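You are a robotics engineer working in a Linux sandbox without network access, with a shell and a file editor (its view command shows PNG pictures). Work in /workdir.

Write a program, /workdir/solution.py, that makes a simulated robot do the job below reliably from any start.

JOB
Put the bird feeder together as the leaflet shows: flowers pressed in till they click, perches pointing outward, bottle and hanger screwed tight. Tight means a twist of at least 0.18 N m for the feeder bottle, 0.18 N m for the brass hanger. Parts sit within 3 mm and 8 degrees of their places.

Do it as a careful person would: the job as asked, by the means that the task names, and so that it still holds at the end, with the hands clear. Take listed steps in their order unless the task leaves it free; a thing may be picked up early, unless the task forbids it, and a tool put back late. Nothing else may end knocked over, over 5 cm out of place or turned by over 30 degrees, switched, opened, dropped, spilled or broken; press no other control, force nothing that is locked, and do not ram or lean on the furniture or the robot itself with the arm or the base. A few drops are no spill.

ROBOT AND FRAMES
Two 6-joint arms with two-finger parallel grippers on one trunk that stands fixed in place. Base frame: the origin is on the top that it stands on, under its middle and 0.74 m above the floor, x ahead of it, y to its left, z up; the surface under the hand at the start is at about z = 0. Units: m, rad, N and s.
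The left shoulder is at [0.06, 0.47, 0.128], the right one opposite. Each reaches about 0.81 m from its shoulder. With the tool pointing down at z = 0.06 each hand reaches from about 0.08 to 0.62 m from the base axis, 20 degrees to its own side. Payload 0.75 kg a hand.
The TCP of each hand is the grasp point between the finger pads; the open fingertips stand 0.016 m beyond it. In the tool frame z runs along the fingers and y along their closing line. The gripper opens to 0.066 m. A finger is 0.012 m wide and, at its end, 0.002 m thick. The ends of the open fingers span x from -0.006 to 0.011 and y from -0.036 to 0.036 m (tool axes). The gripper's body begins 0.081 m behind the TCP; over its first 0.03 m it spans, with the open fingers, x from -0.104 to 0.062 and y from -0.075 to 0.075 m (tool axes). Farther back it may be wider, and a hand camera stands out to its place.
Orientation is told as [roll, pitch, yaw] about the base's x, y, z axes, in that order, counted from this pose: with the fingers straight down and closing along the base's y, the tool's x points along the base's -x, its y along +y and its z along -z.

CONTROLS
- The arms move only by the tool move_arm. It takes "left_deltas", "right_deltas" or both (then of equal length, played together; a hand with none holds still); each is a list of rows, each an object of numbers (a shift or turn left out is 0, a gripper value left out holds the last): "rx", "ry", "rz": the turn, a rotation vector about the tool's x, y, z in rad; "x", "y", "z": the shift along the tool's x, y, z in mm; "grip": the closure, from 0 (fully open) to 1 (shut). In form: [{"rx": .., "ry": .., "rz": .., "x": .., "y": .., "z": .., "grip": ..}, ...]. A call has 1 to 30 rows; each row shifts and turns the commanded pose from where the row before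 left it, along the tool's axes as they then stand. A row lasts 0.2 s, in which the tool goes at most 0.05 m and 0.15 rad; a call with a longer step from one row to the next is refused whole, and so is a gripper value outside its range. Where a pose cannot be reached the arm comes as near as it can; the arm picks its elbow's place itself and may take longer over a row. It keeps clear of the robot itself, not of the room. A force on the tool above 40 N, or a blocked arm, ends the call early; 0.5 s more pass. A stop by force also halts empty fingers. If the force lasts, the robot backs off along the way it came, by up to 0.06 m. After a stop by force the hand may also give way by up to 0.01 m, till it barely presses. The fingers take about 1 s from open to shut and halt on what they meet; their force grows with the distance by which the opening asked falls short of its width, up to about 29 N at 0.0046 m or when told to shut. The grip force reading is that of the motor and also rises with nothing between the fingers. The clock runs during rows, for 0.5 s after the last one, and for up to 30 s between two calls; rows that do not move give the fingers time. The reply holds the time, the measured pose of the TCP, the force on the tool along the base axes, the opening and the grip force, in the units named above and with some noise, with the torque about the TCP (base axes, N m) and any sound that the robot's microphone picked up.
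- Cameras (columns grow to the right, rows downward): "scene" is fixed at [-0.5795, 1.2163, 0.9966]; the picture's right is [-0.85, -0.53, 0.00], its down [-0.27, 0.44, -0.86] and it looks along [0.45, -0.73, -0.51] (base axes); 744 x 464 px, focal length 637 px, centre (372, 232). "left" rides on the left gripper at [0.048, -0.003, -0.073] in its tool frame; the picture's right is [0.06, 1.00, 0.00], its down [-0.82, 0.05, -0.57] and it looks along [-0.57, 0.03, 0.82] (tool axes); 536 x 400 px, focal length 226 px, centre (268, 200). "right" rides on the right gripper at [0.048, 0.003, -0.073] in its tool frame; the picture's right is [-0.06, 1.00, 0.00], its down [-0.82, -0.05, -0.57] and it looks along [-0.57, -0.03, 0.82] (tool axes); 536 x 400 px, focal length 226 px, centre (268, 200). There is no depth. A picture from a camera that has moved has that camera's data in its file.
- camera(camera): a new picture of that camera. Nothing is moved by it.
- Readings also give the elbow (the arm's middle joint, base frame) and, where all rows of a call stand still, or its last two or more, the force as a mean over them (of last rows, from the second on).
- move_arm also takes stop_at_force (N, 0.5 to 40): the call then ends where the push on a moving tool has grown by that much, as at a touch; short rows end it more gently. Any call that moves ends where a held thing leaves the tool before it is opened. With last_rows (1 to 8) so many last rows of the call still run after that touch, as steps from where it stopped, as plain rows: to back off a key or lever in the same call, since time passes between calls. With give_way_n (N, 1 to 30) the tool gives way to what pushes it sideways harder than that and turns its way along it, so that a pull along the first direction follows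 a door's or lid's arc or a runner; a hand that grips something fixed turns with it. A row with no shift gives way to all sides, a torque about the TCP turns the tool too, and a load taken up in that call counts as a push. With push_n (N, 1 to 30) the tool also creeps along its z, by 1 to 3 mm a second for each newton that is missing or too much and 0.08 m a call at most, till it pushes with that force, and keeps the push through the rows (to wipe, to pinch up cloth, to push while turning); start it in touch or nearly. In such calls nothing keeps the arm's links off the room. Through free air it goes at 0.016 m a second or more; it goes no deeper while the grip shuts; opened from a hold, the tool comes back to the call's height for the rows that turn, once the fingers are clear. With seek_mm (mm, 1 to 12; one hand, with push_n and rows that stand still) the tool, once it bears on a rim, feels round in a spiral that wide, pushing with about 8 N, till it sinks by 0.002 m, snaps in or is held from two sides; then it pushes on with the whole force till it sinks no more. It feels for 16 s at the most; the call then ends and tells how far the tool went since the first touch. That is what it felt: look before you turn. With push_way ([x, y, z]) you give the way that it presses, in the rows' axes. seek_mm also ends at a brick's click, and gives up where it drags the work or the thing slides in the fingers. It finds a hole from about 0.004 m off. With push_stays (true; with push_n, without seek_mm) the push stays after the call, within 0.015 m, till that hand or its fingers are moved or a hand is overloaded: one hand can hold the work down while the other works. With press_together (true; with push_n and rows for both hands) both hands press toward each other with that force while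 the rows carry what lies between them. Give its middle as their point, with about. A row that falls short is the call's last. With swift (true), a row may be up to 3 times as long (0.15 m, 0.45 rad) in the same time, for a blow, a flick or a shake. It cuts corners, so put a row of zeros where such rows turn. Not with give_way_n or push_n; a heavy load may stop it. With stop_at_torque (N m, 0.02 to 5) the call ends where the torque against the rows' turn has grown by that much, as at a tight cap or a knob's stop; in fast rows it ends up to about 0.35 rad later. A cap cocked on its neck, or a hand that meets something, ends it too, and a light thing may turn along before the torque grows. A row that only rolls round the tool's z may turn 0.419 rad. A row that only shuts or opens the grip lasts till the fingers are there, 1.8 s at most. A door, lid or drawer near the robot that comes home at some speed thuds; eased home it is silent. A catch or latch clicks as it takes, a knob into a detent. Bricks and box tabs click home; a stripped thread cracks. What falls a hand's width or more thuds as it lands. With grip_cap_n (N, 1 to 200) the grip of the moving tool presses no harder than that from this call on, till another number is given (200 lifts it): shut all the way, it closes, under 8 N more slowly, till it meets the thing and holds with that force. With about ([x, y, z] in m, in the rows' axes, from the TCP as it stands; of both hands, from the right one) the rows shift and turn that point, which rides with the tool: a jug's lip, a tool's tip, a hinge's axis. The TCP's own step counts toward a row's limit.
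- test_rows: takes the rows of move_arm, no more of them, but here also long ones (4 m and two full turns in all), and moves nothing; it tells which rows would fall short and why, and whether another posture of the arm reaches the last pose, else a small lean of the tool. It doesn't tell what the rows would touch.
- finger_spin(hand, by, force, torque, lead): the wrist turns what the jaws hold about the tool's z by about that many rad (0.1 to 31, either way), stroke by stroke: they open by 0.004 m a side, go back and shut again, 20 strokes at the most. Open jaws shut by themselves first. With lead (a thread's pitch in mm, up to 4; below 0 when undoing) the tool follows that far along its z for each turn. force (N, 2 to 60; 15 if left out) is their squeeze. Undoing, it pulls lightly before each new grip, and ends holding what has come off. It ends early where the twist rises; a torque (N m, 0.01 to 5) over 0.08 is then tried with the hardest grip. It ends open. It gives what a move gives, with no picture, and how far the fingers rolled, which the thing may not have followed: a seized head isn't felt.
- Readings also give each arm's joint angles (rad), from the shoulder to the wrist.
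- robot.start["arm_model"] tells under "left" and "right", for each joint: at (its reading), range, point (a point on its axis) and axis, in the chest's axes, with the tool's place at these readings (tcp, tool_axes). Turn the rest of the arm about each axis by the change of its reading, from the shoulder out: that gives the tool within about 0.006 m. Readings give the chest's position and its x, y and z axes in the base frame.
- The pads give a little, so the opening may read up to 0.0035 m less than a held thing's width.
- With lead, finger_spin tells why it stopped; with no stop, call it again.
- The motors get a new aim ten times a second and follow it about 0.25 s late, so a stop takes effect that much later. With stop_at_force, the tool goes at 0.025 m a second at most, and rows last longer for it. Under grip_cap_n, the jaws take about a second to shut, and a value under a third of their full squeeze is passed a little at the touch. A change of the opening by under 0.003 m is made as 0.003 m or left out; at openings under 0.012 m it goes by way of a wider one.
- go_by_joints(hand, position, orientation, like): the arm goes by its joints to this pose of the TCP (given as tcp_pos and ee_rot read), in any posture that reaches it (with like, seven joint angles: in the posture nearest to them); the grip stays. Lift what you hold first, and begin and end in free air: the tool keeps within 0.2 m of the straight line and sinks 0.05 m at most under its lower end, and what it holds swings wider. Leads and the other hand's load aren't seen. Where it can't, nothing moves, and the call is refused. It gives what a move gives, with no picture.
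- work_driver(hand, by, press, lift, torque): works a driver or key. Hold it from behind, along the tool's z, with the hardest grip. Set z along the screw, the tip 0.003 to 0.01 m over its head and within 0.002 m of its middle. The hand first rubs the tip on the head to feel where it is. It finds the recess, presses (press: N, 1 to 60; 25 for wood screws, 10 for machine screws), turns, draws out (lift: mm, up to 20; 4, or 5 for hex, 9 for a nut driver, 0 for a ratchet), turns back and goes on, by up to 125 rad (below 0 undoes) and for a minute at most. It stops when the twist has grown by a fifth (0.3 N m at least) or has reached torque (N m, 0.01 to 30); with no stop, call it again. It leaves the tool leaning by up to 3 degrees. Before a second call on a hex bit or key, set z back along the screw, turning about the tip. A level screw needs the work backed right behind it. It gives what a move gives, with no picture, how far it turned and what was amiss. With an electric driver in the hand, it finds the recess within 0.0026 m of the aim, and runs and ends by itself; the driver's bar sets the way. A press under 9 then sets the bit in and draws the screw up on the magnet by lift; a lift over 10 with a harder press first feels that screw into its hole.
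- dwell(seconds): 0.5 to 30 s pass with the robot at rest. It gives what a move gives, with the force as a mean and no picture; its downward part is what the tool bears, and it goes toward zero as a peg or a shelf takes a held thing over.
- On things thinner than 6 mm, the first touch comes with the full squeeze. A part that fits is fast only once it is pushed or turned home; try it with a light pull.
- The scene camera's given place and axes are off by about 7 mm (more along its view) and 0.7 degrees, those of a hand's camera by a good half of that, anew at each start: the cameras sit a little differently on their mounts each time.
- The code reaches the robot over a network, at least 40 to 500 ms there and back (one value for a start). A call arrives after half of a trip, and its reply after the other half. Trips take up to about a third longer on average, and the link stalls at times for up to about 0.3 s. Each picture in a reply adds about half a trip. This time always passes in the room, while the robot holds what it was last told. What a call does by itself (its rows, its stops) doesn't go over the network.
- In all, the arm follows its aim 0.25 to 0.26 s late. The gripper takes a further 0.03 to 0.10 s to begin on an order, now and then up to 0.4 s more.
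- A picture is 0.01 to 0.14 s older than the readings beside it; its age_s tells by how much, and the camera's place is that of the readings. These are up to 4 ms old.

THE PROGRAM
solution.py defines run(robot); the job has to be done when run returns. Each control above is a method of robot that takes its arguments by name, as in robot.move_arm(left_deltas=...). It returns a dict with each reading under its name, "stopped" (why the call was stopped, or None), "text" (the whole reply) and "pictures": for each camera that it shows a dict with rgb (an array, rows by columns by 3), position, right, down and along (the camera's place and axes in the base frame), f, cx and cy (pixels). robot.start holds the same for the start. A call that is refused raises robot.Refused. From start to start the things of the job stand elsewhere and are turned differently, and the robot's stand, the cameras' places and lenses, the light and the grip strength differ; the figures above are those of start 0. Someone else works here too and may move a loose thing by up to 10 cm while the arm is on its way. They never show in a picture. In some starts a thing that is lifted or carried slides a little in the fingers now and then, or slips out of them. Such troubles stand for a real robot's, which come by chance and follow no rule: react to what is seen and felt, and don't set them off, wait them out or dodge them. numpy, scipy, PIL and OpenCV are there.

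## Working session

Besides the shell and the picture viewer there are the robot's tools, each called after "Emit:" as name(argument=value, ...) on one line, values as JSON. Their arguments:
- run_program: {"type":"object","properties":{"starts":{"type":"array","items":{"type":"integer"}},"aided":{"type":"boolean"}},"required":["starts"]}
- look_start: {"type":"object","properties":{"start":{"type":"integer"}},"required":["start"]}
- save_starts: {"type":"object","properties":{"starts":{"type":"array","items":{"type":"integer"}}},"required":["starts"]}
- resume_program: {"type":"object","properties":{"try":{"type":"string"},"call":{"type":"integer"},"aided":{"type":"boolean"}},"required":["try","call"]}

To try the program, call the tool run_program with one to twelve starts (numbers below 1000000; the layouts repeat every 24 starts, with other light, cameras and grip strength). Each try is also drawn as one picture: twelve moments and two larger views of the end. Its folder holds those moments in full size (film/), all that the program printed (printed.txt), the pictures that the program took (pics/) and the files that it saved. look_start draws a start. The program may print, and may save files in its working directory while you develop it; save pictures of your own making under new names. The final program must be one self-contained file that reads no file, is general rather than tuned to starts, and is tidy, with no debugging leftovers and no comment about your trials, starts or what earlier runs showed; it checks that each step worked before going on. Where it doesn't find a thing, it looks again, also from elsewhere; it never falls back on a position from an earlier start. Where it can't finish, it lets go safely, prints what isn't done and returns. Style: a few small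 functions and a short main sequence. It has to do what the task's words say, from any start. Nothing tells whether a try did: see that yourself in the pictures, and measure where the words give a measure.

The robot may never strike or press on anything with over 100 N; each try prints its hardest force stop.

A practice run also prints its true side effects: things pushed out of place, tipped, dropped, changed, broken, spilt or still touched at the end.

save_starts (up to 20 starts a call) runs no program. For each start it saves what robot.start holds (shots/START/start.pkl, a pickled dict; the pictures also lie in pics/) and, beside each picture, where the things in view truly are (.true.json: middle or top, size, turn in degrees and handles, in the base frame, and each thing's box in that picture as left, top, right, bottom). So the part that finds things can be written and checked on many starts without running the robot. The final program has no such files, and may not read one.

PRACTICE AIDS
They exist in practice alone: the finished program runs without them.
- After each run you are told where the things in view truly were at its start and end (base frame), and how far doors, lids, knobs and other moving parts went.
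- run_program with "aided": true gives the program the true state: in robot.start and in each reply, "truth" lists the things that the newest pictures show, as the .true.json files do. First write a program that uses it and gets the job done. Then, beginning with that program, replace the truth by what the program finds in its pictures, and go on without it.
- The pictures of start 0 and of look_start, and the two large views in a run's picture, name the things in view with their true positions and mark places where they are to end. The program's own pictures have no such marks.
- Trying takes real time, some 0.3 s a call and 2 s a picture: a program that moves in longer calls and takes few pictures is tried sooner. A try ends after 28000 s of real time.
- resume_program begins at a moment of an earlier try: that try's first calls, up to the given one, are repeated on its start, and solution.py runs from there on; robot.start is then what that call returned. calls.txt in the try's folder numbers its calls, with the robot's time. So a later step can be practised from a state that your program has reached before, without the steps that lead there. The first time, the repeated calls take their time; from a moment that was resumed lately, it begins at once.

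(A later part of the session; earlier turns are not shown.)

```bash
cd /workdir && cat runs/017_start6/out.txt | cut -c1-260 && ls runs/017_start6 && cat dev/p8.py
```

```text
#156 plan moat [252.98 415.76  10.66] 0 left tilts 15 15 0 [215.58   1.33 159.26]
#162 pick moat left miss [-1.45  0.42 -1.31] q 0.91 open 0.0525 13.7
#167 dish [ 1.19  0.3  -0.1 ] [ 0.23  0.16 -0.77] 0.68 332
#169 brace 3 1 -1.080935794450738 [ 4.34  2.78 -1.02] [0.5, 3.8, 16.0]
#169 CHECKPOINT moat 169
#171 held moat [-0.1  -0.11  0.2 ] [-0.18  0.44  0.8 ] q 0.86 255 open 0.0525
#171 dish [-1.17  1.15 -0.14] [ 0.02 -0.02  0.44] 0.62 212
#174 lined [-0.36 -0.4   1.45]
#175    truth dish [210.   3.  22.] 61.0 0
#175    truth moat [210.   2. 206.] -159.0 1
#175    truth bottle [210.   3. 111.] 131.0 0
#176 lower 0.022 [-0.28 -0.88 22.64] [1.9, -3.4, 0.5]
#176 lowered [217.61   8.81 204.52] q5 -2.456 F [1.9, -3.4, 0.5] M [0.11, -0.05, -0.01] open 0.0525 13.6 brace [-0.8, -1.5, 8.7]
#177    truth dish [210.   3.  22.] 61.0 0
#177    truth moat [210.   2. 191.] -159.0 1
#177    truth bottle [210.   3. 111.] 131.0 0
#178 lower -0.001 [-0.39 -0.38  0.73] [-3.4, 7.9, -4.9]
#182    truth dish [210.   3.  22.] 61.0 0
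#182    truth moat [210.   2. 169.] -159.0 0
#182    truth bottle [210.   3. 111.] 131.0 0
#184 CHECKPOINT moat_done 184
#187 plan hanger [ 144.76 -187.49    8.62] 109 right tilts 34 47 None [ 154.46 -179.54    6.14]
#195 pick hanger right miss [ 0.97 -0.94 -1.4 ] q 0.68 open 0.0252 24.0
#199 held hanger [ 1.   -0.43 -2.37] [-0.92  1.35  0.56] q 0.62 132 open 0.0252
#201 put [-0.48  2.07  0.32] [3.4, 6.7, 4.5]
#206 plan hanger [ 156.73 -178.44   22.32] 1 right tilts 1 0 10 [215.19   2.06 180.22]
#213 pick hanger right miss [-0.29 -1.05 -0.24] q 0.58 open 0.0252 23.9
#218 dish [ 0.27  2.25 -0.15] [-0.1   0.25  0.79] 0.66 313
#220 brace 0 1 -2.5551295772181786 [ 4.5  -7.41 -0.68] [0.1, -0.7, 15.7]
#220 CHECKPOINT hanger 220
#223 held hanger [ 1.34 -0.59 -3.05] [-0.26 -3.4  -3.75] q 0.63 71 open 0.0252
#223 dish [ 0.43 -0.99  1.71] [-0.62 -0.15 -0.39] 0.79 350
#232 lined [-0.02  0.01 -0.04]
#233    truth moat [208.   3. 169.] -158.0 0
#233    truth bottle [208.   3. 111.] 132.0 0
#233    truth hanger [210.   6. 217.] 179.0 3
#234 lower 0.004 [0.9  0.32 9.46] [5.3, 18.0, 12.3]
#234 lowered [216.79   8.38 209.65] q5 1.4 F [5.3, 18.0, 12.3] M [-0.49, 0.08, -0.03] open 0.0252 24.0 brace [-0.9, 0.0, 17.8]
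#235    truth moat [208.   3. 169.] -158.0 0
#235    truth bottle [208.   3. 111.] 132.0 0
#235    truth hanger [210.   6. 213.] 179.0 3
#236 held hanger [-3.5   0.04 -1.25] [  0.16 -10.1    0.44] q 0.53 57 open 0.0252
#236 rel [ 7.11  3.31 11.39] 0.66 290
#239 held hanger [ 3.65 -0.12  0.5 ] [ 0.04 11.66 -0.5 ] q 0.66 73 open 0.0252
#239 dish [ 0.81 -0.64 -0.21] [-0.01 -0.11  0.07] 0.84 378
#248 lined [0.42 0.16 1.13]
#249    truth moat [208.   3. 170.] -158.0 0
#249    truth bottle [208.   4. 112.] 132.0 0
#249    truth hanger [210.   5. 218.] 179.0 1
#250 lower 0.004 [-0.05 -0.69  7.96] [-5.0, -13.7, -5.8]
#250 lowered [215.62   6.15 208.02] q5 1.403 F [-5.0, -13.7, -5.8] M [0.18, -0.01, 0.07] open 0.0252 24.0 brace [0.6, -1.2, 18.2]
#251    truth moat [208.   3. 170.] -158.0 0
#251    truth bottle [208.   4. 112.] 132.0 0
#251    truth hanger [209.   4. 211.] 179.0 1
#252 held hanger [ 0.82  0.27 -1.18] [-0.23 -1.99  0.76] q 0.53 58 open 0.0252
#252 rel [0.86 1.33 9.69] 0.66 286
#255 held hanger [-3.32  0.09 -2.12] [ -0.19 -11.5    0.42] q 0.5 53 open 0.0252
#255 dish [-0.64  0.61  0.33] [ 0.05  0.13 -0.1 ] 0.76 382
#258 lined [0.36 0.22 0.46]
#259    truth moat [208.   3. 170.] -158.0 0
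#259    truth bottle [208.   4. 112.] 132.0 0
#259    truth hanger [209.   3. 214.] 180.0 15
#260 lower 0.004 [ 0.06 -0.19 13.78] [9.1, 21.4, 19.0]
#260 lowered [213.84   4.57 210.66] q5 1.364 F [9.1, 21.4, 19.0] M [-0.45, 0.1, 0.06] open 0.0252 23.3 brace [0.1, 0.1, 18.3]
#261    truth moat [208.   3. 169.] -158.0 0
#261    truth bottle [208.   3. 111.] 132.0 0
#261    truth hanger [208.   3. 214.] -180.0 12
#262 held hanger [ 0.88  0.04 -2.05] [-0.11 -3.33 -0.06] q 0.6 66 open 0.0252
#262 rel [-0.28  0.23 17.29] 0.79 248
#262 CHECKPOINT on 262
#263 back [217.53   3.37 208.59] q5 -2.786 F [-1.9, -10.1, -1.8] M [0.05, -0.07, -0.01] open 0.0252 24.1 brace [-1.1, 0.5, 18.5]
#264    truth bottle [208.   3. 111.] 131.0 0
#264    truth hanger [214.   3. 211.] 59.0 17
#266 fwd [212.29   5.68 204.4 ] q5 2.787 F [-1.3, -4.9, -14.1] M [0.33, -0.36, 0.01] open 0.0252 23.5 brace [-1.9, 0.9, 17.2]
#267    truth bottle [207.   4. 112.] 130.0 0
#267    truth hanger [207.   5. 207.] 99.0 0
#268 held hanger [ 0.22 -0.34 -0.87] [ 0.92 -1.55 -0.29] q 0.54 65 open 0.0252
#268 rel [ 0.23 -3.84 11.84] 0.59 268
#269 STOP move_arm stopped in row 4 (right hand): the force on the tool passed its limit at 40 N (the readings are from after the stop); the commanded pose is now the measured one
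#271 open [211.99   4.3  206.38] q5 -2.789 F [-0.8, -1.3, -0.6] M [-0.08, -0.03, -0.01] open 0.0351 0.1 brace [-1.7, 1.2, -0.1]
#274 fwd [213.39   4.89 208.36] q5 2.788 F [3.6, 13.3, -5.5] M [0.06, -0.15, 0.05] open 0.025 18.8 brace [-0.2, 1.3, 1.4]
#275    truth bottle [205.   2. 114.] 59.0 2
#275    truth hanger [209.   4. 208.] 136.0 2
#278 open [211.23   6.08 217.84] q5 -2.786 F [1.3, 4.9, -1.0] M [0.2, -0.17, 0.0] open 0.0348 0.0 brace [-1.0, 0.5, 1.1]
#281 fwd [212.69   5.39 214.37] q5 2.787 F [1.5, 6.3, 6.7] M [0.08, 0.07, 0.02] open 0.0 2.4 brace [0.0, 0.8, 0.5]
#282    truth bottle [210.  11. 119.] 61.0 9
#282    truth hanger [220.  22. 212.] -179.0 9
#285 open [209.84   4.86 226.05] q5 -2.79 F [0.6, 8.3, 4.6] M [-0.29, 0.15, 0.0] open 0.0348 0.0 brace [0.7, 0.3, 0.3]
#288 fwd [216.73   3.86 219.66] q5 2.784 F [-3.1, -13.9, -5.7] M [0.44, -0.03, 0.09] open 0.0 1.0 brace [0.5, 0.2, 0.5]
#289    truth bottle [199. -16. 114.] 70.0 3
#289    truth hanger [194. -16. 209.] -150.0 3
#292 open [209.49   5.08 222.97] q5 -2.785 F [5.6, 25.5, 14.2] M [-0.44, 0.08, -0.02] open 0.0348 0.1 brace [-0.9, -0.8, -0.2]
#295 fwd [214.49   3.98 217.95] q5 2.787 F [2.2, 9.2, 9.7] M [-0.39, 0.02, -0.03] open 0.0 1.2 brace [0.2, -0.3, -0.4]
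#296    truth bottle [199.   0. 119.] 73.0 9
#296    truth hanger [191.  12. 212.] -150.0 9
#299 open [209.83   4.56 226.24] q5 -2.785 F [-2.8, -7.2, -4.8] M [0.11, 0.06, 0.04] open 0.0348 0.2 brace [0.3, -0.1, -0.7]
#302 fwd [214.23   4.87 220.57] q5 2.788 F [-0.3, -8.4, -2.3] M [0.36, -0.23, -0.01] open 0.0 16.0 brace [-1.0, -0.5, 0.0]
#303    truth bottle [209. -13. 111.] 72.0 0
#303    truth hanger [209. -13. 206.] -149.0 0
#306 open [217.31   3.76 217.45] q5 -2.788 F [3.2, 3.8, -1.5] M [0.05, -0.1, -0.16] open 0.0343 0.1 brace [-2.5, -0.2, 5.1]
#309 fwd [206.56   6.82 212.46] q5 2.782 F [-3.5, -8.8, -2.9] M [-0.57, -0.02, 0.05] open 0.0 19.1 brace [-0.4, 1.4, 3.6]
#310    truth bottle [209.  -8. 114.] 77.0 2
#310    truth hanger [210. -12. 208.] -150.0 2
#313 open [211.21   5.16 220.49] q5 -2.785 F [3.5, 15.7, 7.3] M [-0.42, 0.05, -0.04] open 0.0351 0.0 brace [-0.6, 0.5, 1.9]
#316 fwd [207.39   7.1  219.38] q5 2.8 F [1.4, 12.0, 13.0] M [-0.5, 0.15, 0.06] open 0.0039 22.3 brace [-1.3, 0.2, 1.2]
#317    truth bottle [201.   1. 113.] 69.0 2
#317    truth hanger [203.  -1. 206.] -80.0 2
#320 open [210.78   4.98 219.67] q5 -2.783 F [-4.0, -14.8, -10.2] M [0.45, -0.07, 0.02] open 0.0351 0.0 brace [0.2, -0.4, 1.0]
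#323 fwd [207.55   6.5  218.84] q5 2.789 F [-0.7, 7.3, 10.8] M [-0.57, 0.41, -0.06] open 0.0042 19.0 brace [-0.7, 0.0, 0.9]
#324    truth bottle [201.   1. 113.] 69.0 2
#324    truth hanger [203.  -1. 206.] -80.0 2
#327 open [211.39   5.88 217.98] q5 -2.788 F [5.8, 22.7, 10.5] M [-0.41, 0.11, -0.04] open 0.0356 1.0 brace [0.7, 0.4, 0.6]
#330 STOP move_arm stopped in row 13 (right hand): the torque grew by the amount asked; the commanded pose is now the measured one
#330 fwd [204.76   7.61 218.19] q5 1.925 F [-1.7, -6.3, 0.3] M [-0.09, -0.05, 0.01] open 0.0039 23.7 brace [-1.7, 1.9, 1.0]
#331    truth bottle [205.   4. 115.] 58.0 4
#331    truth hanger [210.   1. 206.] -25.0 4
#331 CHECKPOINT snug 331
#335 regripped [211.27   4.88 222.07] q5 -0.009 F [-2.5, -9.2, -6.9] M [0.36, -0.08, -0.02] open 0.0 17.9 brace [-0.3, 0.9, 1.5]
#336    truth bottle [191.  -4. 116.] 72.0 5
#336    truth hanger [195. -10. 207.] -11.0 5
#337 slow [212.27   4.16 223.01] q5 0.568 F [-1.9, -8.6, -4.6] M [-0.03, -0.02, 0.03] open 0.0 17.7 brace [0.0, 0.1, 0.3]
#338    truth bottle [188.   0. 113.] 66.0 2
#338    truth hanger [185.  -2. 205.] -18.0 2
#339 step [212.48   4.27 223.02] q5 0.595 F [-3.3, -11.3, -5.2] M [0.09, 0.04, 0.06] open 0.0 17.6 brace [0.3, -0.3, 0.3]
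#339 0.05351983345404402
#340 step [212.58   4.17 223.03] q5 0.619 F [1.5, 1.6, 2.6] M [-0.12, 0.11, 0.01] open 0.0 17.7 brace [-1.5, 0.6, 0.5]
#340 0.01875356797941201
#341 step [212.68   4.16 223.  ] q5 0.638 F [2.0, 6.9, 4.9] M [-0.25, 0.17, 0.01] open 0.0 17.7 brace [-0.5, 0.4, 0.8]
#341 0.028592416369213235
#342 step [212.78   4.16 222.91] q5 0.663 F [2.1, 4.3, 2.8] M [-0.14, 0.13, 0.04] open 0.0 18.1 brace [0.5, 0.3, 1.6]
#342 0.05043219230713279
#343 step [212.68   4.17 223.13] q5 0.689 F [0.9, 3.9, 2.9] M [-0.2, 0.16, 0.07] open 0.0 18.1 brace [-0.3, 0.1, 0.3]
#343 0.08443233458300123
#344 step [212.88   4.06 223.01] q5 0.705 F [2.1, 6.3, 4.1] M [-0.21, 0.15, 0.06] open 0.0 17.1 brace [0.0, 0.4, 0.4]
#344 0.07556058067693729
#345 step [212.98   4.06 223.01] q5 0.724 F [2.0, 6.9, 4.4] M [-0.25, 0.1, 0.03] open 0.0 17.7 brace [-0.3, 0.4, 0.0]
#345 0.0483535958801555
#346 step [213.18   3.97 222.92] q5 0.748 F [1.3, 4.4, 2.1] M [-0.12, 0.16, 0.04] open 0.0 17.4 brace [-0.8, -0.2, 0.3]
#346 0.04888206242890533
#350    truth dish [192.   1.  22.] -6.0 0
#350    truth moat [192.   0. 169.] 128.0 0
#350    truth bottle [192.   1. 111.] 64.0 0
#350    truth hanger [192.   1. 203.] -19.0 0
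#354 CHECKPOINT end 354
calls.txt
ck_end.pkl
ck_hanger.pkl
ck_moat.pkl
ck_moat_done.pkl
ck_on.pkl
ck_snug.pkl
film
film.png
fits.pkl
out.txt
pics
printed.txt
rec.pkl
solution.py

def done(w, part, seat):
    w.loose.remove(part); w.fitted.append((part.kind, seat))
def tr(robot, cam, *names):
    d = robot.camera(camera=cam); out = {}
    for t in d.get('truth', []):
        k = t['name'].split()[-1]
        if k in names: out[k] = np.array(t['centre']) * 1000; say('   truth', k, out[k], t['yaw'], t['tilt'])
    return out
def st(arm, tag):
    say(tag, arm.tool[:3, 3] * 1000, 'q5', round(arm.reading[5], 3), 'F', arm.reply[arm.name + '_ft_force'], 'M', arm.reply[arm.name + '_torque'], 'open', arm.opening, arm.reply[arm.name + '_grasp_force'], 'brace', arm.reply[arm.other.name + '_ft_force'])

def over_axis(w, arm, z):
    T = arm.tool
    return pose(np.r_[apply(w.dish.T, z * Z)[:2], z]) @ turned(Z, np.arctan2(T[1, 1], T[0, 1]) - np.pi / 2) @ DOWN
def rel(w, arm, seat):
    p = see_held(arm); f = w.see_dish(p)
    if f: m = inv(f.T @ seat) @ arm.held.part.T; say('rel', m[:3, 3] * 1000, round(f.quality, 2), round(f.support))
def probe(robot):
    w, = restore(robot, '016_start6/ck_bottle_done.pkl'); l, r = w.arms
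    SEATS[MOAT] = pose([158.8 * MM * Z]); SEATS[HANGER] = pose(180 * MM * Z, np.outer(around(12), Z))
    go(w, l, l.home)
    arm, seat = fetch(w, MOAT); part = arm.held.part
    park(w, arm); brace(w, arm.other); checkpoint('moat', w, arm, seat)
    line_up(w, arm, seat, 0.035, 0.042); tr(robot, arm.name, 'moat', 'bottle', 'dish')
    lower(w, arm, seat, 0.022); st(arm, 'lowered'); tr(robot, arm.name, 'moat', 'bottle', 'dish')
    h = (inv(w.dish.T @ seat) @ arm.tool @ arm.held.T)[2, 3]
    if h > 0.027:
        seek(arm, 6); st(arm, 'sought'); tr(robot, arm.name, 'moat', 'bottle', 'dish')
        h = (inv(w.dish.T @ seat) @ arm.tool @ arm.held.T)[2, 3]
        if h > 0.027: return
    lower(w, arm, seat, -0.001, 0.005); release(arm); done(w, part, seat); w.see_dish(arm.picture()); tr(robot, arm.name, 'moat', 'bottle', 'dish'); unbrace(w, arm.other); checkpoint('moat_done', w)
    arm, seat = fetch(w, HANGER); part = arm.held.part; width = arm.held.width
    park(w, arm); brace(w, arm.other); checkpoint('hanger', w, arm, seat)
    for off in (3.5, 2, 0):
        s2 = pose((off * MM, 0, 0)) @ seat
        line_up(w, arm, s2, 0.014, 0.03); tr(robot, arm.name, 'hanger', 'moat', 'bottle')
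        lower(w, arm, s2, 0.004); st(arm, 'lowered'); tr(robot, arm.name, 'hanger', 'moat', 'bottle'); rel(w, arm, seat)
        if off: arm.glide(raised(arm.tool, 0.012))
    z0 = arm.tool[2, 3]; checkpoint('on', w, arm, seat)
    arm.roll(-2.8); st(arm, 'back'); tr(robot, arm.name, 'hanger', 'bottle')
    arm.glide(over_axis(w, arm, z0 - 0.003), rest=False)
    arm.roll(2.8, stop_at_torque=0.15); st(arm, 'fwd'); t = tr(robot, arm.name, 'hanger', 'bottle'); rel(w, arm, seat); z1 = t['hanger'][2]
    for n in range(14):
        z = z0 - 0.001 + (t['hanger'][2] - z1) * MM
        arm.glide(over_axis(w, arm, z)); arm.grip(width + 0.010); arm.roll(-2.8); st(arm, 'open'); arm.grip(0, 20)
        arm.glide(over_axis(w, arm, z - 0.002), rest=False)
        free = arm.roll(2.8, stop_at_torque=0.12); st(arm, 'fwd'); t = tr(robot, arm.name, 'hanger', 'bottle')
        if not free: break
    checkpoint('snug', w, arm, seat)
    arm.grip(width + 0.010); arm.glide(over_axis(w, arm, z)); arm.roll(0); arm.grip(0, 200); st(arm, 'regripped'); tr(robot, arm.name, 'hanger', 'bottle')
    arm.roll(0.58, 0.02, stop_at_torque=0.22); st(arm, 'slow'); tr(robot, arm.name, 'hanger', 'bottle')
    for n in range(8):
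        if arm.twist > 0.32: break
        arm.roll(arm.aim[5] + (0.38 - arm.twist) / 15); st(arm, 'step'); say(arm.twist)
    release(arm); done(w, part, seat); w.see_dish(arm.picture()); tr(robot, arm.name, 'hanger', 'moat', 'bottle', 'dish'); unbrace(w, arm.other); go(w, arm.other, arm.other.home); checkpoint('end', w)
    find_dish(w)
```

```bash
cd /workdir && wc -l src/*.py && cat src/a_geom.py src/b_arm.py
```

```text
  102 src/a_geom.py
  210 src/b_arm.py
  200 src/c_vision.py
  125 src/d_parts.py
  264 src/e_world.py
  208 src/f_look.py
   96 src/g_plan.py
   97 src/h_handle.py
   83 src/i_fit.py
   57 src/j_job.py
 1442 total
"""Put the bird feeder together with two arms, guided by their hand cameras.

Poses are 4x4 matrices in the base frame; shapes are lists of convex point sets.
"""
import copy
import functools
import itertools

import cv2
import numpy as np
from scipy.optimize import least_squares
from scipy.spatial import ConvexHull
from scipy.spatial.transform import Rotation

MM = 0.001
DEG = np.pi / 180
X, Y, Z = np.eye(3)
inv = np.linalg.inv
norm = np.linalg.norm


class Trouble(Exception):
    """A step could not be done."""


class Setback(Trouble):
    """One try at a step failed; it may be tried again."""


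class Blocked(Setback):
    """A part cannot be gripped or brought to its goal as things lie."""


# ---------------------------------------------------------------- geometry

def pose(shift=(0, 0, 0), turn=(0, 0, 0)):
    """Pose, or stack of poses, from shifts and rotation vectors."""
    shift, turn = np.broadcast_arrays(np.asarray(shift, float), np.asarray(turn, float))
    T = np.zeros(shift.shape[:-1] + (4, 4))
    R = Rotation.from_rotvec(turn.reshape(-1, 3).copy()).as_matrix()
    T[..., :3, :3], T[..., :3, 3], T[..., 3, 3] = R.reshape(T[..., :3, :3].shape), shift, 1
    return T


def turned(axis, angle):
    return pose(turn=np.multiply.outer(angle, axis))


def raised(T, height):
    return pose(height * Z) @ T


def rotvec(T):
    return Rotation.from_matrix(T[..., :3, :3]).as_rotvec()


def apply(T, points):
    return points @ np.swapaxes(T[..., :3, :3], -1, -2) + (
        T[..., None, :3, 3] if np.ndim(points) > 1 else T[..., :3, 3])


def tilt(T):
    return np.arccos(np.clip(T[..., 2, 2], -1, 1))


def ramp(x, zero, one):
    return np.clip((x - zero) / (one - zero), 0, 1)


def around(n):
    return np.arange(n) * 2 * np.pi / n


def lathe(*profile, n=24):
    """Solid of revolution through (radius, height) pairs in mm."""
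    a, grow = around(n), 1 + (np.pi / n) ** 2 / 3
    return MM * np.vstack([np.c_[grow * r * np.cos(a), grow * r * np.sin(a), np.full(n, z)]
                           for r, z in profile])


def ring(*profile, n=24):
    rims = lathe(*profile, n=n).reshape(-1, n, 3)
    return [rims[:, [i - 1, i]].reshape(-1, 3) for i in range(n)]


def box(xs, ys, zs):
    """Box between limits in mm."""
    return MM * np.array([(x, y, z) for x in xs for y in ys for z in zs], float)


def skin(pieces, spacing):
    """Points spread over the surface of a shape."""
    points = []
    for piece in pieces:
        for corners in piece[ConvexHull(piece).simplices]:
            n = int(norm(corners - np.roll(corners, 1, 0), axis=1).max() / spacing * 2) + 1
            mix = [(i, j, n - i - j) for i in range(n + 1) for j in range(n + 1 - i)]
            points.append(np.array(mix) / n @ corners)
    points = np.vstack(pieces + points)
    return points[np.unique(np.round(points / spacing), axis=0, return_index=True)[1]]


# ---------------------------------------------------------------- arms

DOWN = turned(Y, np.pi)                 # the tool's axes at roll = pitch = yaw = 0
UPPER_ARM = np.array([0.05955, 0, 0.3])
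FOREARM, HAND = 0.3, 0.1998
LOWEST = np.array([-2.9, -1.7, 0.1, -2.6, 0.25, -2.9])
HIGHEST = np.array([2.9, 1.15, 2.9, 2.6, 2.1, 2.9])
STRETCH = 0.598                         # farthest the wrist is sent from the shoulder
SLIP = np.array([2, 3, 4, 5, 5, 5]) * 0.001     # the least that each joint moves by
WIDEST = 0.066


def finger(side, opening):
    """One finger in the tool's axes: its blade and its root."""
    blade = MM * np.array([(-2, 0, 16.4), (9, 0, 16.4), (-2, 2, 16.4), (9, 2, 16.4),
                           (19, 5, -38), (19, 26, -38), (-21, 5, -38), (-21, 26, -38)])
    root = box((-26, 26), (6, 34), (-60, -38))
    return [(piece + Y * opening / 2) * (1, side, 1) for piece in (blade, root)]


def chain(q):
    """Poses of the elbow, the wrist and the TCP from the shoulder, for joint angles q."""
    q = np.moveaxis(q, -1, 0)
    elbow = (turned(Z, q[0]) @ turned(Y, q[1]) @ pose(UPPER_ARM) @ turned(Y, q[2] - np.pi / 2))
    wrist = elbow @ pose(FOREARM * X) @ turned(X, q[3]) @ turned(Y, q[4])
    return elbow, wrist, wrist @ turned(X, q[5]) @ pose(HAND * X, np.pi / 2 * Y)


def lag(q, way):
    """How far the soft joints rest from their aim after moving the given way."""
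    elbow, wrist, tool = chain(q)
    lever = [(T[..., :2, 3] * np.stack([np.cos(q[..., 0]), np.sin(q[..., 0])], -1)).sum(-1)
             for T in (elbow, wrist, tool)]
    load = 7.0 * lever[0] + 6.4 * lever[1] + 3.2 * lever[2]
    sag, band = np.zeros(q.shape), np.zeros(q.shape) + (3, 7.5, 7, 3.5, 4, 3.5)
    sag[..., 1], sag[..., 2] = 3.9 + 2.95 * load, 8
    band[..., 1] += 1.95 * np.abs(load)
    return 0.001 * (sag - way * band)


class Arm:
    """One arm. Its readings are off by constant joint offsets, which calibrate() finds."""

    def __init__(self, robot, name):
        self.robot, self.name = robot, name
        side = 1 if name == "right" else -1
        self.signs = np.array([side, 1, 1, side, 1, side])
        self.base = pose((0.06, -0.47 * side, 0.128))
        self.home = pose((0.3, -0.47 * side, 0.3)) @ DOWN
        self.offset = np.zeros(6)
        self.trim = np.zeros(6)         # learnt part of each joint's lag
        self.held, self.bracing = None, False
        self.other = None
        self.balance = np.float32(1)    # colour balance of its camera
        self.read(robot.start)
        self.aim, self.aim_known = self.reading, False
        self.given_mount = inv(self.tool) @ camera_pose(robot.start["pictures"][name])
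        self.mount = self.given_mount

    def forward(self, q):
        return self.base @ chain(q)[2]

    def inverse(self, T):
        """Joint angles for tool poses, and how far within the arm's limits they lie."""
        wrist = T[..., :3, 3] - HAND * T[..., :3, 2] - self.base[:3, 3]
        span, upper = norm(wrist, axis=-1), norm(UPPER_ARM)
        kink = np.arctan2(UPPER_ARM[0], UPPER_ARM[2])
        d = np.clip(span, 0.05, STRETCH + 0.006)
        q0 = np.arctan2(wrist[..., 1], wrist[..., 0])
        q1 = (np.arccos(wrist[..., 2] / span) - kink
              - np.arccos((upper ** 2 + d ** 2 - FOREARM ** 2) / (2 * upper * d)))
        q2 = kink + np.arccos((d ** 2 - upper ** 2 - FOREARM ** 2) / (2 * upper * FOREARM))
        M = turned(Y, np.pi / 2 - q1 - q2) @ turned(Z, -q0) @ T @ turned(Y, -np.pi / 2)
        q = np.stack([q0, q1, q2, np.arctan2(M[..., 1, 0], -M[..., 2, 0]),
                      np.arccos(np.clip(M[..., 0, 0], -1, 1)),
                      np.arctan2(M[..., 0, 1], M[..., 0, 2])], -1)
        room = np.minimum(q - LOWEST, HIGHEST - q).min(-1)
        return q, np.minimum(room, 10 * np.minimum(STRETCH - span, span - 0.17))

    def joints_read(self, T):
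        return self.inverse(T)[0]

    def read(self, reply):
        turn = Rotation.from_euler("xyz", reply[self.name + "_ee_rot"]).as_rotvec()
        self.reading = self.joints_read(pose(reply[self.name + "_tcp_pos"], turn) @ DOWN)
        self.opening = reply[self.name + "_opening"]
        self.reply = reply
        return reply

    @property
    def q(self):
        return self.reading + self.offset

    @property
    def tool(self):
        return self.forward(self.q)

    def rows(self, rows, **options):
        """Play rows; False if they were stopped, which sets both arms' aims to their readings."""
        reply = self.read(self.robot.move_arm(**{self.name + "_deltas": rows}, **options))
        if reply["stopped"]:
            for arm in (self, self.other):
                arm.read(reply)
                arm.aim, arm.aim_known = arm.reading, False
        return not reply["stopped"]

    def push(self, force, way=-Z, **options):
        """Press with a force, which leaves the commanded pose somewhere beyond the hand."""
        way = self.tool[:3, :3].T @ way / norm(way)
        self.rows([{}] * 5, push_n=force, push_way=way.tolist(), **options)
        self.aim, self.aim_known = self.reading, False

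    @property
    def twist(self):
        """The torque against a forward roll of the tool."""
        return -self.forward(self.reading)[:3, 2] @ self.reply[self.name + "_torque"]

    def roll(self, angle, step=0.41, **options):
        """Turn the last joint to an angle; False if it was stopped."""
        n = int(abs(angle - self.aim[5]) / step) + 1
        rows = [{"rz": float(angle - self.aim[5]) / n}] * n
        self.aim = np.r_[self.aim[:5], angle]
        return self.rows(rows, **options)

    def grip(self, opening, force=200):
        if abs(opening - self.opening) > 1.5 * MM:
            closure = float(np.clip(1 - opening / WIDEST, 0, 1))
            self.rows([{"grip": closure}, {}], grip_cap_n=force)

    def play(self, aims, **options):
        """Command a series of joint readings; False if the move was stopped."""
        rows = []
        for aim in aims:
            for n in itertools.count(2):
                poses = self.forward(np.linspace(self.aim, aim, n))
                steps = inv(poses[:-1]) @ poses[1:]
                shifts, turns = steps[:, :3, 3] / MM, rotvec(steps)
                if norm(shifts, axis=1).max() < 48 and norm(turns, axis=1).max() < 0.145:
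                    break
            rows += [dict(zip(("x", "y", "z", "rx", "ry", "rz"), values))
                     for values in np.c_[shifts, turns].tolist()]
            self.aim = aim
        rows.append({})
        return all(self.rows(rows[i:i + 30], **options) for i in range(0, len(rows), 30))

    def follow(self, path, boost=0.0, rest=True, **options):
        """Move through true joint angles, leading each joint by its lag, and let it rest."""
        way = np.clip(np.diff(path, axis=0, prepend=[self.q]) / 0.0004, -1, 1)
        if rest:
            path, way = np.vstack([path, path[-1], path[-1]]), np.vstack([way, way[-1], 0 * way[-1]])
        return self.play(path - self.offset - lag(path, way) - self.trim + way * boost, **options)

    def glide(self, goal, step=0.012, **options):
        """Move the tool straight to a pose, by steps of the given length."""
        start = self.tool
        move = inv(start) @ goal
        n = int(max(norm(move[:3, 3]), 0.2 * norm(rotvec(move))) / step) + 1
        t = np.arange(1, n + 1)[:, None] / n
        path = self.inverse(start @ pose(t * move[:3, 3], t * rotvec(move)))[0]
        return self.follow(np.clip(path, LOWEST - 0.1, HIGHEST + 0.08), **options)

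    def miss(self, goal):
        move = inv(self.tool) @ goal
        return max(norm(move[:3, 3]), 0.04 * norm(rotvec(move)))

    def jacobian(self):
        """Shift and turn of the tool, in the base's axes, for a small move of each joint."""
        tool, moved = self.tool, self.forward(self.q + 1e-4 * np.eye(6))
        return np.c_[(moved - tool)[:, :3, 3], rotvec(moved @ inv(tool))].T / 1e-4

    def settle(self, goal, aside=1.2 * MM, above=1.5 * MM, tries=8):
        """Nudge the tool onto a pose. The joints slip in jumps, so as few as possible move."""
        scale = 1 / np.array([aside, aside, above, 0.02, 0.02, 0.02])
        boost = np.zeros(6)
        for _ in range(tries):
            q, tool = self.q, self.tool
            error = scale * np.r_[(goal - tool)[:3, 3], rotvec(goal @ inv(tool))]
            if max(norm(error[:2]), *np.abs(error[2:])) < 1:
                return True
            J, choices = scale[:, None] * self.jacobian(), []
            for used in list(itertools.product((0, 1), repeat=6))[1:]:
                step = np.linalg.lstsq(J * used, error, rcond=None)[0] * used
                step = np.sign(step) * np.maximum(np.abs(step), SLIP)
                choices.append((norm(error - J @ step) ** 2 + norm(J * used * SLIP * 0.7) ** 2, step))
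            step = min(choices, key=lambda choice: choice[0])[1]
            self.follow(q + step[None], boost)
            stuck = np.abs(self.q - q) < 0.3 * np.abs(step)
            boost = np.where(stuck, boost + 0.002, 0)
            self.trim += 0.25 * np.clip(self.q - q - step, -0.01, 0.01) * ~stuck
        return False

    def jump(self, q):
        """Go by the joints, which also makes the commanded pose known."""
        aim = q - self.offset - lag(q, np.clip((q - self.q) / 0.01, -1, 1))
        T = self.forward(aim)
        angles = Rotation.from_matrix((T @ DOWN)[:3, :3]).as_euler("xyz")
        try:
            self.read(self.robot.go_by_joints(
                hand=self.name, position=T[:3, 3].tolist(), orientation=angles.tolist(),
                like=np.insert(aim * self.signs, 2, 0).tolist()))
        except self.robot.Refused:
            self.follow(q[None])
            return
        self.aim_known = not self.reply["stopped"]
        self.aim = aim if self.aim_known else self.reading

    def picture(self):
        return Picture(self, self.robot.camera(camera=self.name)["pictures"][self.name])
```

```bash
cd /workdir && cat src/c_vision.py src/d_parts.py
```

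```text
# ---------------------------------------------------------------- pictures

# Each colour is judged from log(red / green), log(blue / green) and brightness,
# after the picture is balanced so that the table top has a fixed colour.
TABLE = np.array([130, 162, 126], np.float32)
COLOURS = {
    "table": lambda r, b, v: ramp(abs(r + 0.21), 0.14, 0.08) * ramp(abs(b + 0.24), 0.14, 0.08),
    "red": lambda r, b, v: ramp(r, 0.2, 0.5) * ramp(b, -0.5, -0.3),
    "yellow": lambda r, b, v: (ramp(b + np.maximum(r, 0), -0.42, -0.7) * ramp(r, 0.7, 0.5)
                               * ramp(r, -0.3, -0.15)),
    "maroon": lambda r, b, v: ramp(r, 0.25, 0.5) * ramp(b, -0.9, -0.4),
    "brass": lambda r, b, v: ramp(b, -0.4, -0.7) * ramp(r, -0.2, 0),
    "black": lambda r, b, v: (ramp(v, 0.75, 0.5) * ramp(r - 0.35 * v, -0.36, -0.24)
                              * ramp(r, 0.45, 0.25) * ramp(b, -0.4, -0.2)),
    "white": lambda r, b, v: ramp(v, 0.3, 0.5) * ramp(r + b, -0.35, -0.15) * ramp(r, 0.3, 0.15),
    "green": lambda r, b, v: ramp(r, -0.28, -0.45),
    "wood": lambda r, b, v: (ramp(r, -0.08, 0.1) * ramp(r, 0.6, 0.45) * ramp(b, -0.95, -0.7)
                             * ramp(b, -0.1, -0.2)),
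    "dark": lambda r, b, v: ramp(v, 0.75, 0.25),
    "brightness": lambda r, b, v: v,
    "bottle": lambda r, b, v: np.maximum(ramp(b, -0.2, -0.09) * ramp(v, 0.45, 0.65),
                                         ramp(r, -0.15, -0.03) * ramp(b, -0.4, -0.25)),
}


def camera_pose(data):
    axes = Rotation.from_matrix(np.c_[data["right"], data["down"], data["along"]])
    return pose(data["position"], axes.as_rotvec())


def sample(image, pixels):
    pixels = pixels.astype(np.float32)
    return cv2.remap(image, pixels[..., 0], pixels[..., 1], cv2.INTER_LINEAR,
                     borderMode=cv2.BORDER_REPLICATE)


class Tones:
    def __init__(self, rgb, balance):
        self.rgb, self.balance = rgb, balance


@functools.lru_cache(16)
def colour_map(tones, name):
    r, g, b = cv2.split(cv2.GaussianBlur(np.float32(tones.rgb), (0, 0), 0.7) * tones.balance + 6)
    return COLOURS[name](np.log(r / g), np.log(b / g), np.maximum(np.maximum(r, g), b) / 168)


class Picture:
    """A hand camera's picture, with a mask of what must not be looked at."""

    def __init__(self, arm, data):
        self.arm, self.f = arm, data["f"]
        self.middle = np.array([data["cx"], data["cy"]]) - 0.5
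        self.reading = arm.joints_read(camera_pose(data) @ inv(arm.given_mount))
        self.opening = arm.opening
        self.rgb = np.ascontiguousarray(data["rgb"], np.uint8)
        self.size = self.rgb.shape[:2]
        some = self.rgb[::4, ::4].reshape(-1, 3)
        r, g, b = some.T
        top = some[(g > 1.08 * r) & (g > 1.03 * b) & (r > 0.6 * g) & (g > 60)]
        if len(top) > 300:
            arm.balance = np.float32(TABLE / np.median(top, axis=0))
        self.colour = functools.partial(colour_map, Tones(self.rgb, arm.balance))
        self.place()

    def place(self):
        """Work out the camera's pose with the arm's present calibration."""
        self.tool = self.arm.forward(self.reading + self.arm.offset)
        self.eye = self.tool @ self.arm.mount
        self.view = inv(self.eye)
        self.hidden = np.ones(self.size, np.uint8)
        self.hidden[2:-2, 2:-2] = 0
        fingers = finger(1, self.opening) + finger(-1, self.opening)
        self.hidden = self.without([(fingers, self.tool)]).hidden

    def project(self, points, T=np.eye(4)):
        p = apply(self.view @ T, points)
        return p[..., :2] / np.maximum(p[..., 2:], 0.001) * self.f + self.middle, p[..., 2]

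    def on_level(self, pixel, height):
        ray = self.eye[:3, :3] @ np.r_[(pixel - self.middle) / self.f, 1]
        return self.eye[:3, 3] + ray * (height - self.eye[2, 3]) / min(ray[2], -0.01)

    def silhouette(self, pieces, T):
        mask = np.zeros(self.size, np.uint8)
        for piece in pieces:
            pixels, depth = self.project(piece, T)
            if depth.min() > 0.005:
                hull = cv2.convexHull((16 * pixels).astype(np.int32))
                cv2.fillConvexPoly(mask, hull, 1, shift=4)
        return mask

    def without(self, bodies):
        """The same picture with some (pieces, pose) bodies masked out."""
        other = copy.copy(self)
        for pieces, T in bodies:
            other.hidden = other.hidden | cv2.dilate(self.silhouette(pieces, T), np.ones((5, 5)))
        return other

    def rim(self, corners, T):
        """Points along a convex figure's outline, and their outward normals in the picture."""
        pixels, depth = self.project(corners, T)
        if depth.min() < 0.01:
            return np.zeros((0, 3)), np.zeros((0, 2))
        i = cv2.convexHull(pixels.astype(np.float32), returnPoints=False).ravel()
        j = np.roll(i, -1)
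        sides = pixels[j] - pixels[i]
        lengths = norm(sides, axis=1) + 1e-9
        ends = np.cumsum(lengths)
        n = int(np.clip(ends[-1] / 2.5, 4, 400))
        along = (np.arange(n) + 0.5) * ends[-1] / n
        k = np.searchsorted(ends, along)
        i, j, t = i[k], j[k], 1 - (ends[k] - along) / lengths[k]
        t = t * depth[i] / (t * depth[i] + (1 - t) * depth[j])
        return (corners[i] + t[:, None] * (corners[j] - corners[i]),
                sides[k, ::-1] * (1, -1) / lengths[k, None])

    def shows(self, pixels):
        return sample(self.hidden, pixels[:, None])[:, 0] == 0

    def expected_edges(self, kind, T):
        """The outline and the marks of a part, as (colour, points, normals)."""
        points, normals = map(np.vstack, zip(*[self.rim(piece, T) for piece in kind.pieces]))
        if len(points):
            beside = self.project(points, T)[0] + 2 * normals
            free = sample(self.silhouette(kind.pieces, T), beside[:, None])[:, 0] == 0
            yield kind.colour, points[free], normals[free]
        eye = apply(inv(T), self.eye[:3, 3])
        for colour, corners in kind.marks:
            sight = eye - corners.mean(0)
            if sight[2] > 0.35 * norm(sight):
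                yield (colour, *self.rim(corners, T))

    def find_edges(self, colour, pixels, normals, reach):
        """Where a colour ends along each normal, and how clearly."""
        steps = np.arange(-reach - 2, reach + 2.1)
        c = sample(self.colour(colour), pixels[:, None] + steps[:, None] * normals[:, None])
        fall = (c[:, :-4] + c[:, 1:-3] - c[:, 3:-1] - c[:, 4:]) / 2
        best = np.argmax(fall * (1 - 0.4 * (steps[2:-2] / reach) ** 2), axis=1)
        edges = pixels + steps[best + 2, None] * normals
        for _ in range(2):
            across = np.arange(-2.25, 2.3, 0.5)[:, None] * normals[:, None]
            c = sample(self.rgb, edges[:, None] + across).astype(float)
            inner, outer = c[:, :2].mean(1, keepdims=True), c[:, -2:].mean(1, keepdims=True)
            share = ((c - outer) * (inner - outer)).sum(2) / (((inner - outer) ** 2).sum(2) + 1)
            edges = edges + (np.clip(share, 0, 1).sum(1, keepdims=True) / 2 - 2.5) * normals
        clear = ramp(fall[np.arange(len(best)), best], 0.15, 0.5)
        return edges, clear * self.shows(edges + 2 * normals)

    def match(self, kind, T, reach):
        """Points on a part's edges, their normals, where they show and how clearly."""
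        found = [(np.zeros((0, 3)), np.zeros((0, 2)), np.zeros((0, 2)), np.zeros(0))]
        for colour, points, normals in self.expected_edges(kind, T):
            pixels = self.project(points, T)[0]
            seen = self.shows(pixels + 2 * normals) if len(points) else np.zeros(0, bool)
            if seen.any():
                found.append((apply(T, points[seen]), normals[seen],
                              *self.find_edges(colour, pixels[seen], normals[seen], reach)))
        return found


class Fit:
    """A part's pose fitted to the edges in a picture.

    The pose may leave its first guess by about `spread` (shifts, then turns) in `frame`.
    `riders` are (kind, pose on the part) of other parts on top of it, lowest first.
    """

    def __init__(self, picture, kind, guess, spread, reach=8, frame=None, riders=()):
        frame = pose(apply(guess, kind.centre)) if frame is None else frame
        local, spread, change = inv(frame) @ guess, np.array(spread), np.zeros(6)
        self.picture, self.T = picture, guess
        layers = []
        for rider, seat in riders[::-1]:
            layers.append((picture, rider, seat))
            picture = picture.without([(rider.pieces, guess @ seat)])
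        layers.append((picture, kind, np.eye(4)))
        for reach in [r for r in (24, 18, 12, 8, 5, 3, 3, 3) if r <= reach]:
            found = [edges for layer, each, seat in layers
                     for edges in layer.match(each, self.T @ seat, reach)]
            points, normals, edges, clear = map(np.concatenate, zip(*found))
            points = apply(inv(self.T), points)
            for _ in range(3):
                pixels, depth = picture.project(points, self.T)
                error = ((edges - pixels) * normals).sum(1)
                slope = np.c_[picture.f * normals, -((pixels - picture.middle) * normals).sum(1)]
                slope = slope / depth[:, None] @ (picture.view @ frame)[:3, :3]
                lever = apply(inv(frame) @ self.T, points) - change[:3]
                J = np.c_[slope, np.cross(lever, slope)]
                tolerance = np.maximum(max(reach / 2.5, 1.2), 0.5 * MM * picture.f / depth)
                weight = clear / (1 + (error / tolerance) ** 2) ** 2
                self.information = J.T @ (J * weight[:, None])
                stiff = reach / spread ** 2
                change += np.linalg.solve(self.information + np.diag(stiff),
                                          J.T @ (weight * error) - stiff * change)
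                self.T = frame @ pose(change[:3], change[3:]) @ local
        self.support = weight.sum()
        self.quality = self.support / (len(weight) + 5)


# ---------------------------------------------------------------- the parts

UPRIGHT, ON_SIDE = np.eye(4), turned(Y, 90 * DEG)
PAD = np.array([3, 0, 12]) * MM         # where the fingers bear on a part, in the tool's axes
ROUND = 99                              # how often a round part repeats in a full turn
GAP = 6 * MM                            # room beside each finger before it closes


class Grasp:
    """A pose of the tool in a part's axes, with how unwelcome it is and if it serves to fit it."""

    def __init__(self, T, width, cost, fits):
        self.T, self.width, self.cost, self.fits = T, width, cost, fits
        self.opening = min(width + 2 * GAP, WIDEST)


def grasps(height, width, leans, spins=(0,), cost=0, fits=True, shift=(0, 0, 0)):
    """Grasps across a part's axis: from the top, or leaning about the closing line (mm, degrees)."""
    return [Grasp(pose(height * MM * Z, spin * Z) @ turned(Y, lean * DEG) @ DOWN
                  @ pose(np.array(shift) * MM - PAD), width * MM, cost, fits)
            for spin in spins for lean in leans]


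class Kind:
    """A kind of part: its looks, the ways it lies or may be put down, and its grasps."""

    def __init__(self, name, count, colour, pieces, grasps, marks=(), rests=(UPRIGHT,),
                 stands=(UPRIGHT,), repeats=ROUND, brightness=(0, 9), squeeze=200):
        self.name, self.count, self.colour, self.brightness = name, count, colour, brightness
        self.pieces, self.marks, self.repeats = pieces, marks, repeats
        self.rests, self.stands, self.grasps, self.squeeze = rests, stands, grasps, squeeze
        self.spins = turned(Z, around(24 if repeats == ROUND else 1))
        self.corners = np.vstack(pieces)
        self.centre = (self.corners.min(0) + self.corners.max(0)) / 2
        self.radius = norm(self.corners - self.centre, axis=1).max()
        self.skin = skin(pieces, self.radius / 5)
        self.footing = max(norm(apply(T, self.corners - self.centre)[:, :2], axis=1).max()
                           for T in stands)

    def headings(self, rest, n):
        """The part lying like this, at those of n turns about the vertical that differ."""
        different = n // self.repeats if abs(rest[2, 2]) > 0.99 else n
        return turned(Z, around(n)[:max(different, 1)]) @ rest

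    def grounded(self, T, place=None):
        """The pose let down onto the table, with the part's centre over a place if given."""
        shift = np.zeros(T.shape[:-2] + (3,))
        shift[..., 2] = -apply(T, self.corners)[..., 2].min(-1)
        if place is not None:
            shift[..., :2] = place[:2] - apply(T, self.centre)[..., :2]
        return pose(shift) @ T


def resting(up):
    """The turn that brings a direction of a part to the top."""
    axis = np.cross(up, Z)
    return turned(axis / norm(axis), np.arccos(up[2] / norm(up)))


def copies(poses, *pieces):
    return [apply(T, piece) for T in poses for piece in pieces]


PORTS = turned(Z, around(4)) @ pose(50 * MM * X)
SOCKETS = turned(Z, around(4)) @ pose(80 * MM * X)
FLIPS, CROSSWISE = around(2), around(2) + 90 * DEG
ON_AXIS, SHALLOW = (3, 0, 0), (0, 0, -3)

DISH = Kind(
    "dish", 1, "red",
    [lathe((65, 0), (70, 11.5), (70, 20.3), (65.8, 25), n=72), lathe((15, 25), (15, 42), (13, 44))]
    + copies(PORTS, lathe((9, 25), (9, 35.5)))
    + copies(SOCKETS, box((-20, 9), (-9, 9), (5.7, 24.6))),
    grasps(37, 31, range(-45, 46, 15), around(8)),
    [("dark", mark) for mark in [lathe((10.55, 44))] + copies(PORTS, lathe((4.22, 34.1)))
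     + copies(SOCKETS, box((-4.25, 4.25), (-4.25, 4.25), (23,)))], repeats=4)
FLOWER = Kind(
    "flower", 4, "yellow",
    [lathe((13.95, 16.6), (13.95, 25)), lathe((8.45, 9.3), (8.45, 16.6)),
     lathe((2.7, 0), (3.9, 1.2), (3.9, 9.3), n=12)],
    grasps(21, 27, range(-45, 46, 15)) + grasps(21, 27, (-30, 0, 30), cost=2, shift=SHALLOW)
    + grasps(13, 17, (-135, -120, -90, 90, 120, 135), cost=1, fits=False),
    [("maroon", lathe((3.45, 25)))],
    [UPRIGHT, turned(Y, 57 * DEG), ON_SIDE, turned(Y, 180 * DEG)],
    [UPRIGHT, turned(Y, 85 * DEG)], brightness=(0.93, 9))
PERCH = Kind(
    "perch", 4, "black",
    [box((-7.7, 7.7), (-7.7, 7.7), (13, 28.7)), box((-4, 4), (-4, 4), (0.5, 13)),
     box((7, 34), (-2.35, 2.35), (16.3, 20.5)),
     apply(pose((0.0342, 0, 0.0182), 90 * DEG * X), lathe((2.8, -22), (2.8, 22), n=12))],
    grasps(21, 15.6, range(-135, 136, 15), FLIPS)
    + grasps(27, 15.6, (-55, -45, 45, 55), CROSSWISE, 2),
    rests=[turned(Y, 26 * DEG), UPRIGHT, resting(X), resting((0.33, 0.94, 0)),
           resting((0.33, -0.94, 0)), turned(Y, 166 * DEG)],
    stands=[turned(Y, 26 * DEG), resting(X)], repeats=1)
SEAL = Kind(
    "seal", 1, "white", ring((24, 0), (24, 8.5), (17.5, 8.5), (16.5, 7.5), (16.5, 0)),
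    grasps(5.5, 48, (-15, 0, 15)) + grasps(7, 48, (-30, 30), cost=1), squeeze=6)
BOTTLE = Kind(
    "bottle", 1, "bottle",
    [lathe((22.7, 0), (22.7, 16)), lathe((19, 16), (19, 21)),
     lathe((19, 21), (28, 34.5), (29, 38.5), (29, 106), (27.4, 114), (18.7, 122)),
     lathe((17.8, 122), (17.8, 126.3)), lathe((3.5, 126), (3.5, 157), n=12)],
    grasps(99, 58, [0], shift=ON_AXIS) + grasps(90, 58, (-60, -50, -40, 40, 50, 60), fits=False),
    [("red", lathe((17.8, 122), (17.8, 126.3)))], rests=[ON_SIDE, UPRIGHT])
MOAT = Kind(
    "moat", 1, "green", [lathe((27, 0), (27, 18.1), n=40), lathe((8.5, 10), (8.5, 21.2))],
    grasps(11, 54, range(-30, 31, 15)),
    [("dark", lathe((4.4, 21.2))), ("dark", lathe((23.8, 18.1), n=40))], squeeze=15)
HANGER = Kind(
    "hanger", 1, "brass",
    [lathe((13, 0), (13, 14.7), (10.4, 17.3))]
    + copies([pose(31.75 * MM * Z, 90 * DEG * X)],
             *ring(*zip(12.25 + 2.2 * np.cos(around(6)), 2.2 * np.sin(around(6))), n=12)),
    grasps(9.5, 26, [0], FLIPS, shift=ON_AXIS)
    + grasps(9, 26, (-75, -65, -55, 55, 65, 75), CROSSWISE, fits=False),
    rests=[turned(X, 108 * DEG), UPRIGHT], stands=turned(X, np.radians([0, 15, 28])), repeats=2,
    brightness=(0, 1.1))
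BRACE = Kind(       # a spot on the dish where the fingertips hold it down, astride a flower
    "spot", 1, "red", [box((-1, 1), (-1, 1), (0, 1))],
    [Grasp(turned(Z, spin * DEG) @ turned(Y, 45 * DEG) @ DOWN @ pose((0.002, 0, -0.0164)),
           40 * MM, (spin / 10) ** 2, True) for spin in (-8, 0, 8)], repeats=1)
LOOSE = [BOTTLE, MOAT, SEAL, FLOWER, HANGER, PERCH]
```

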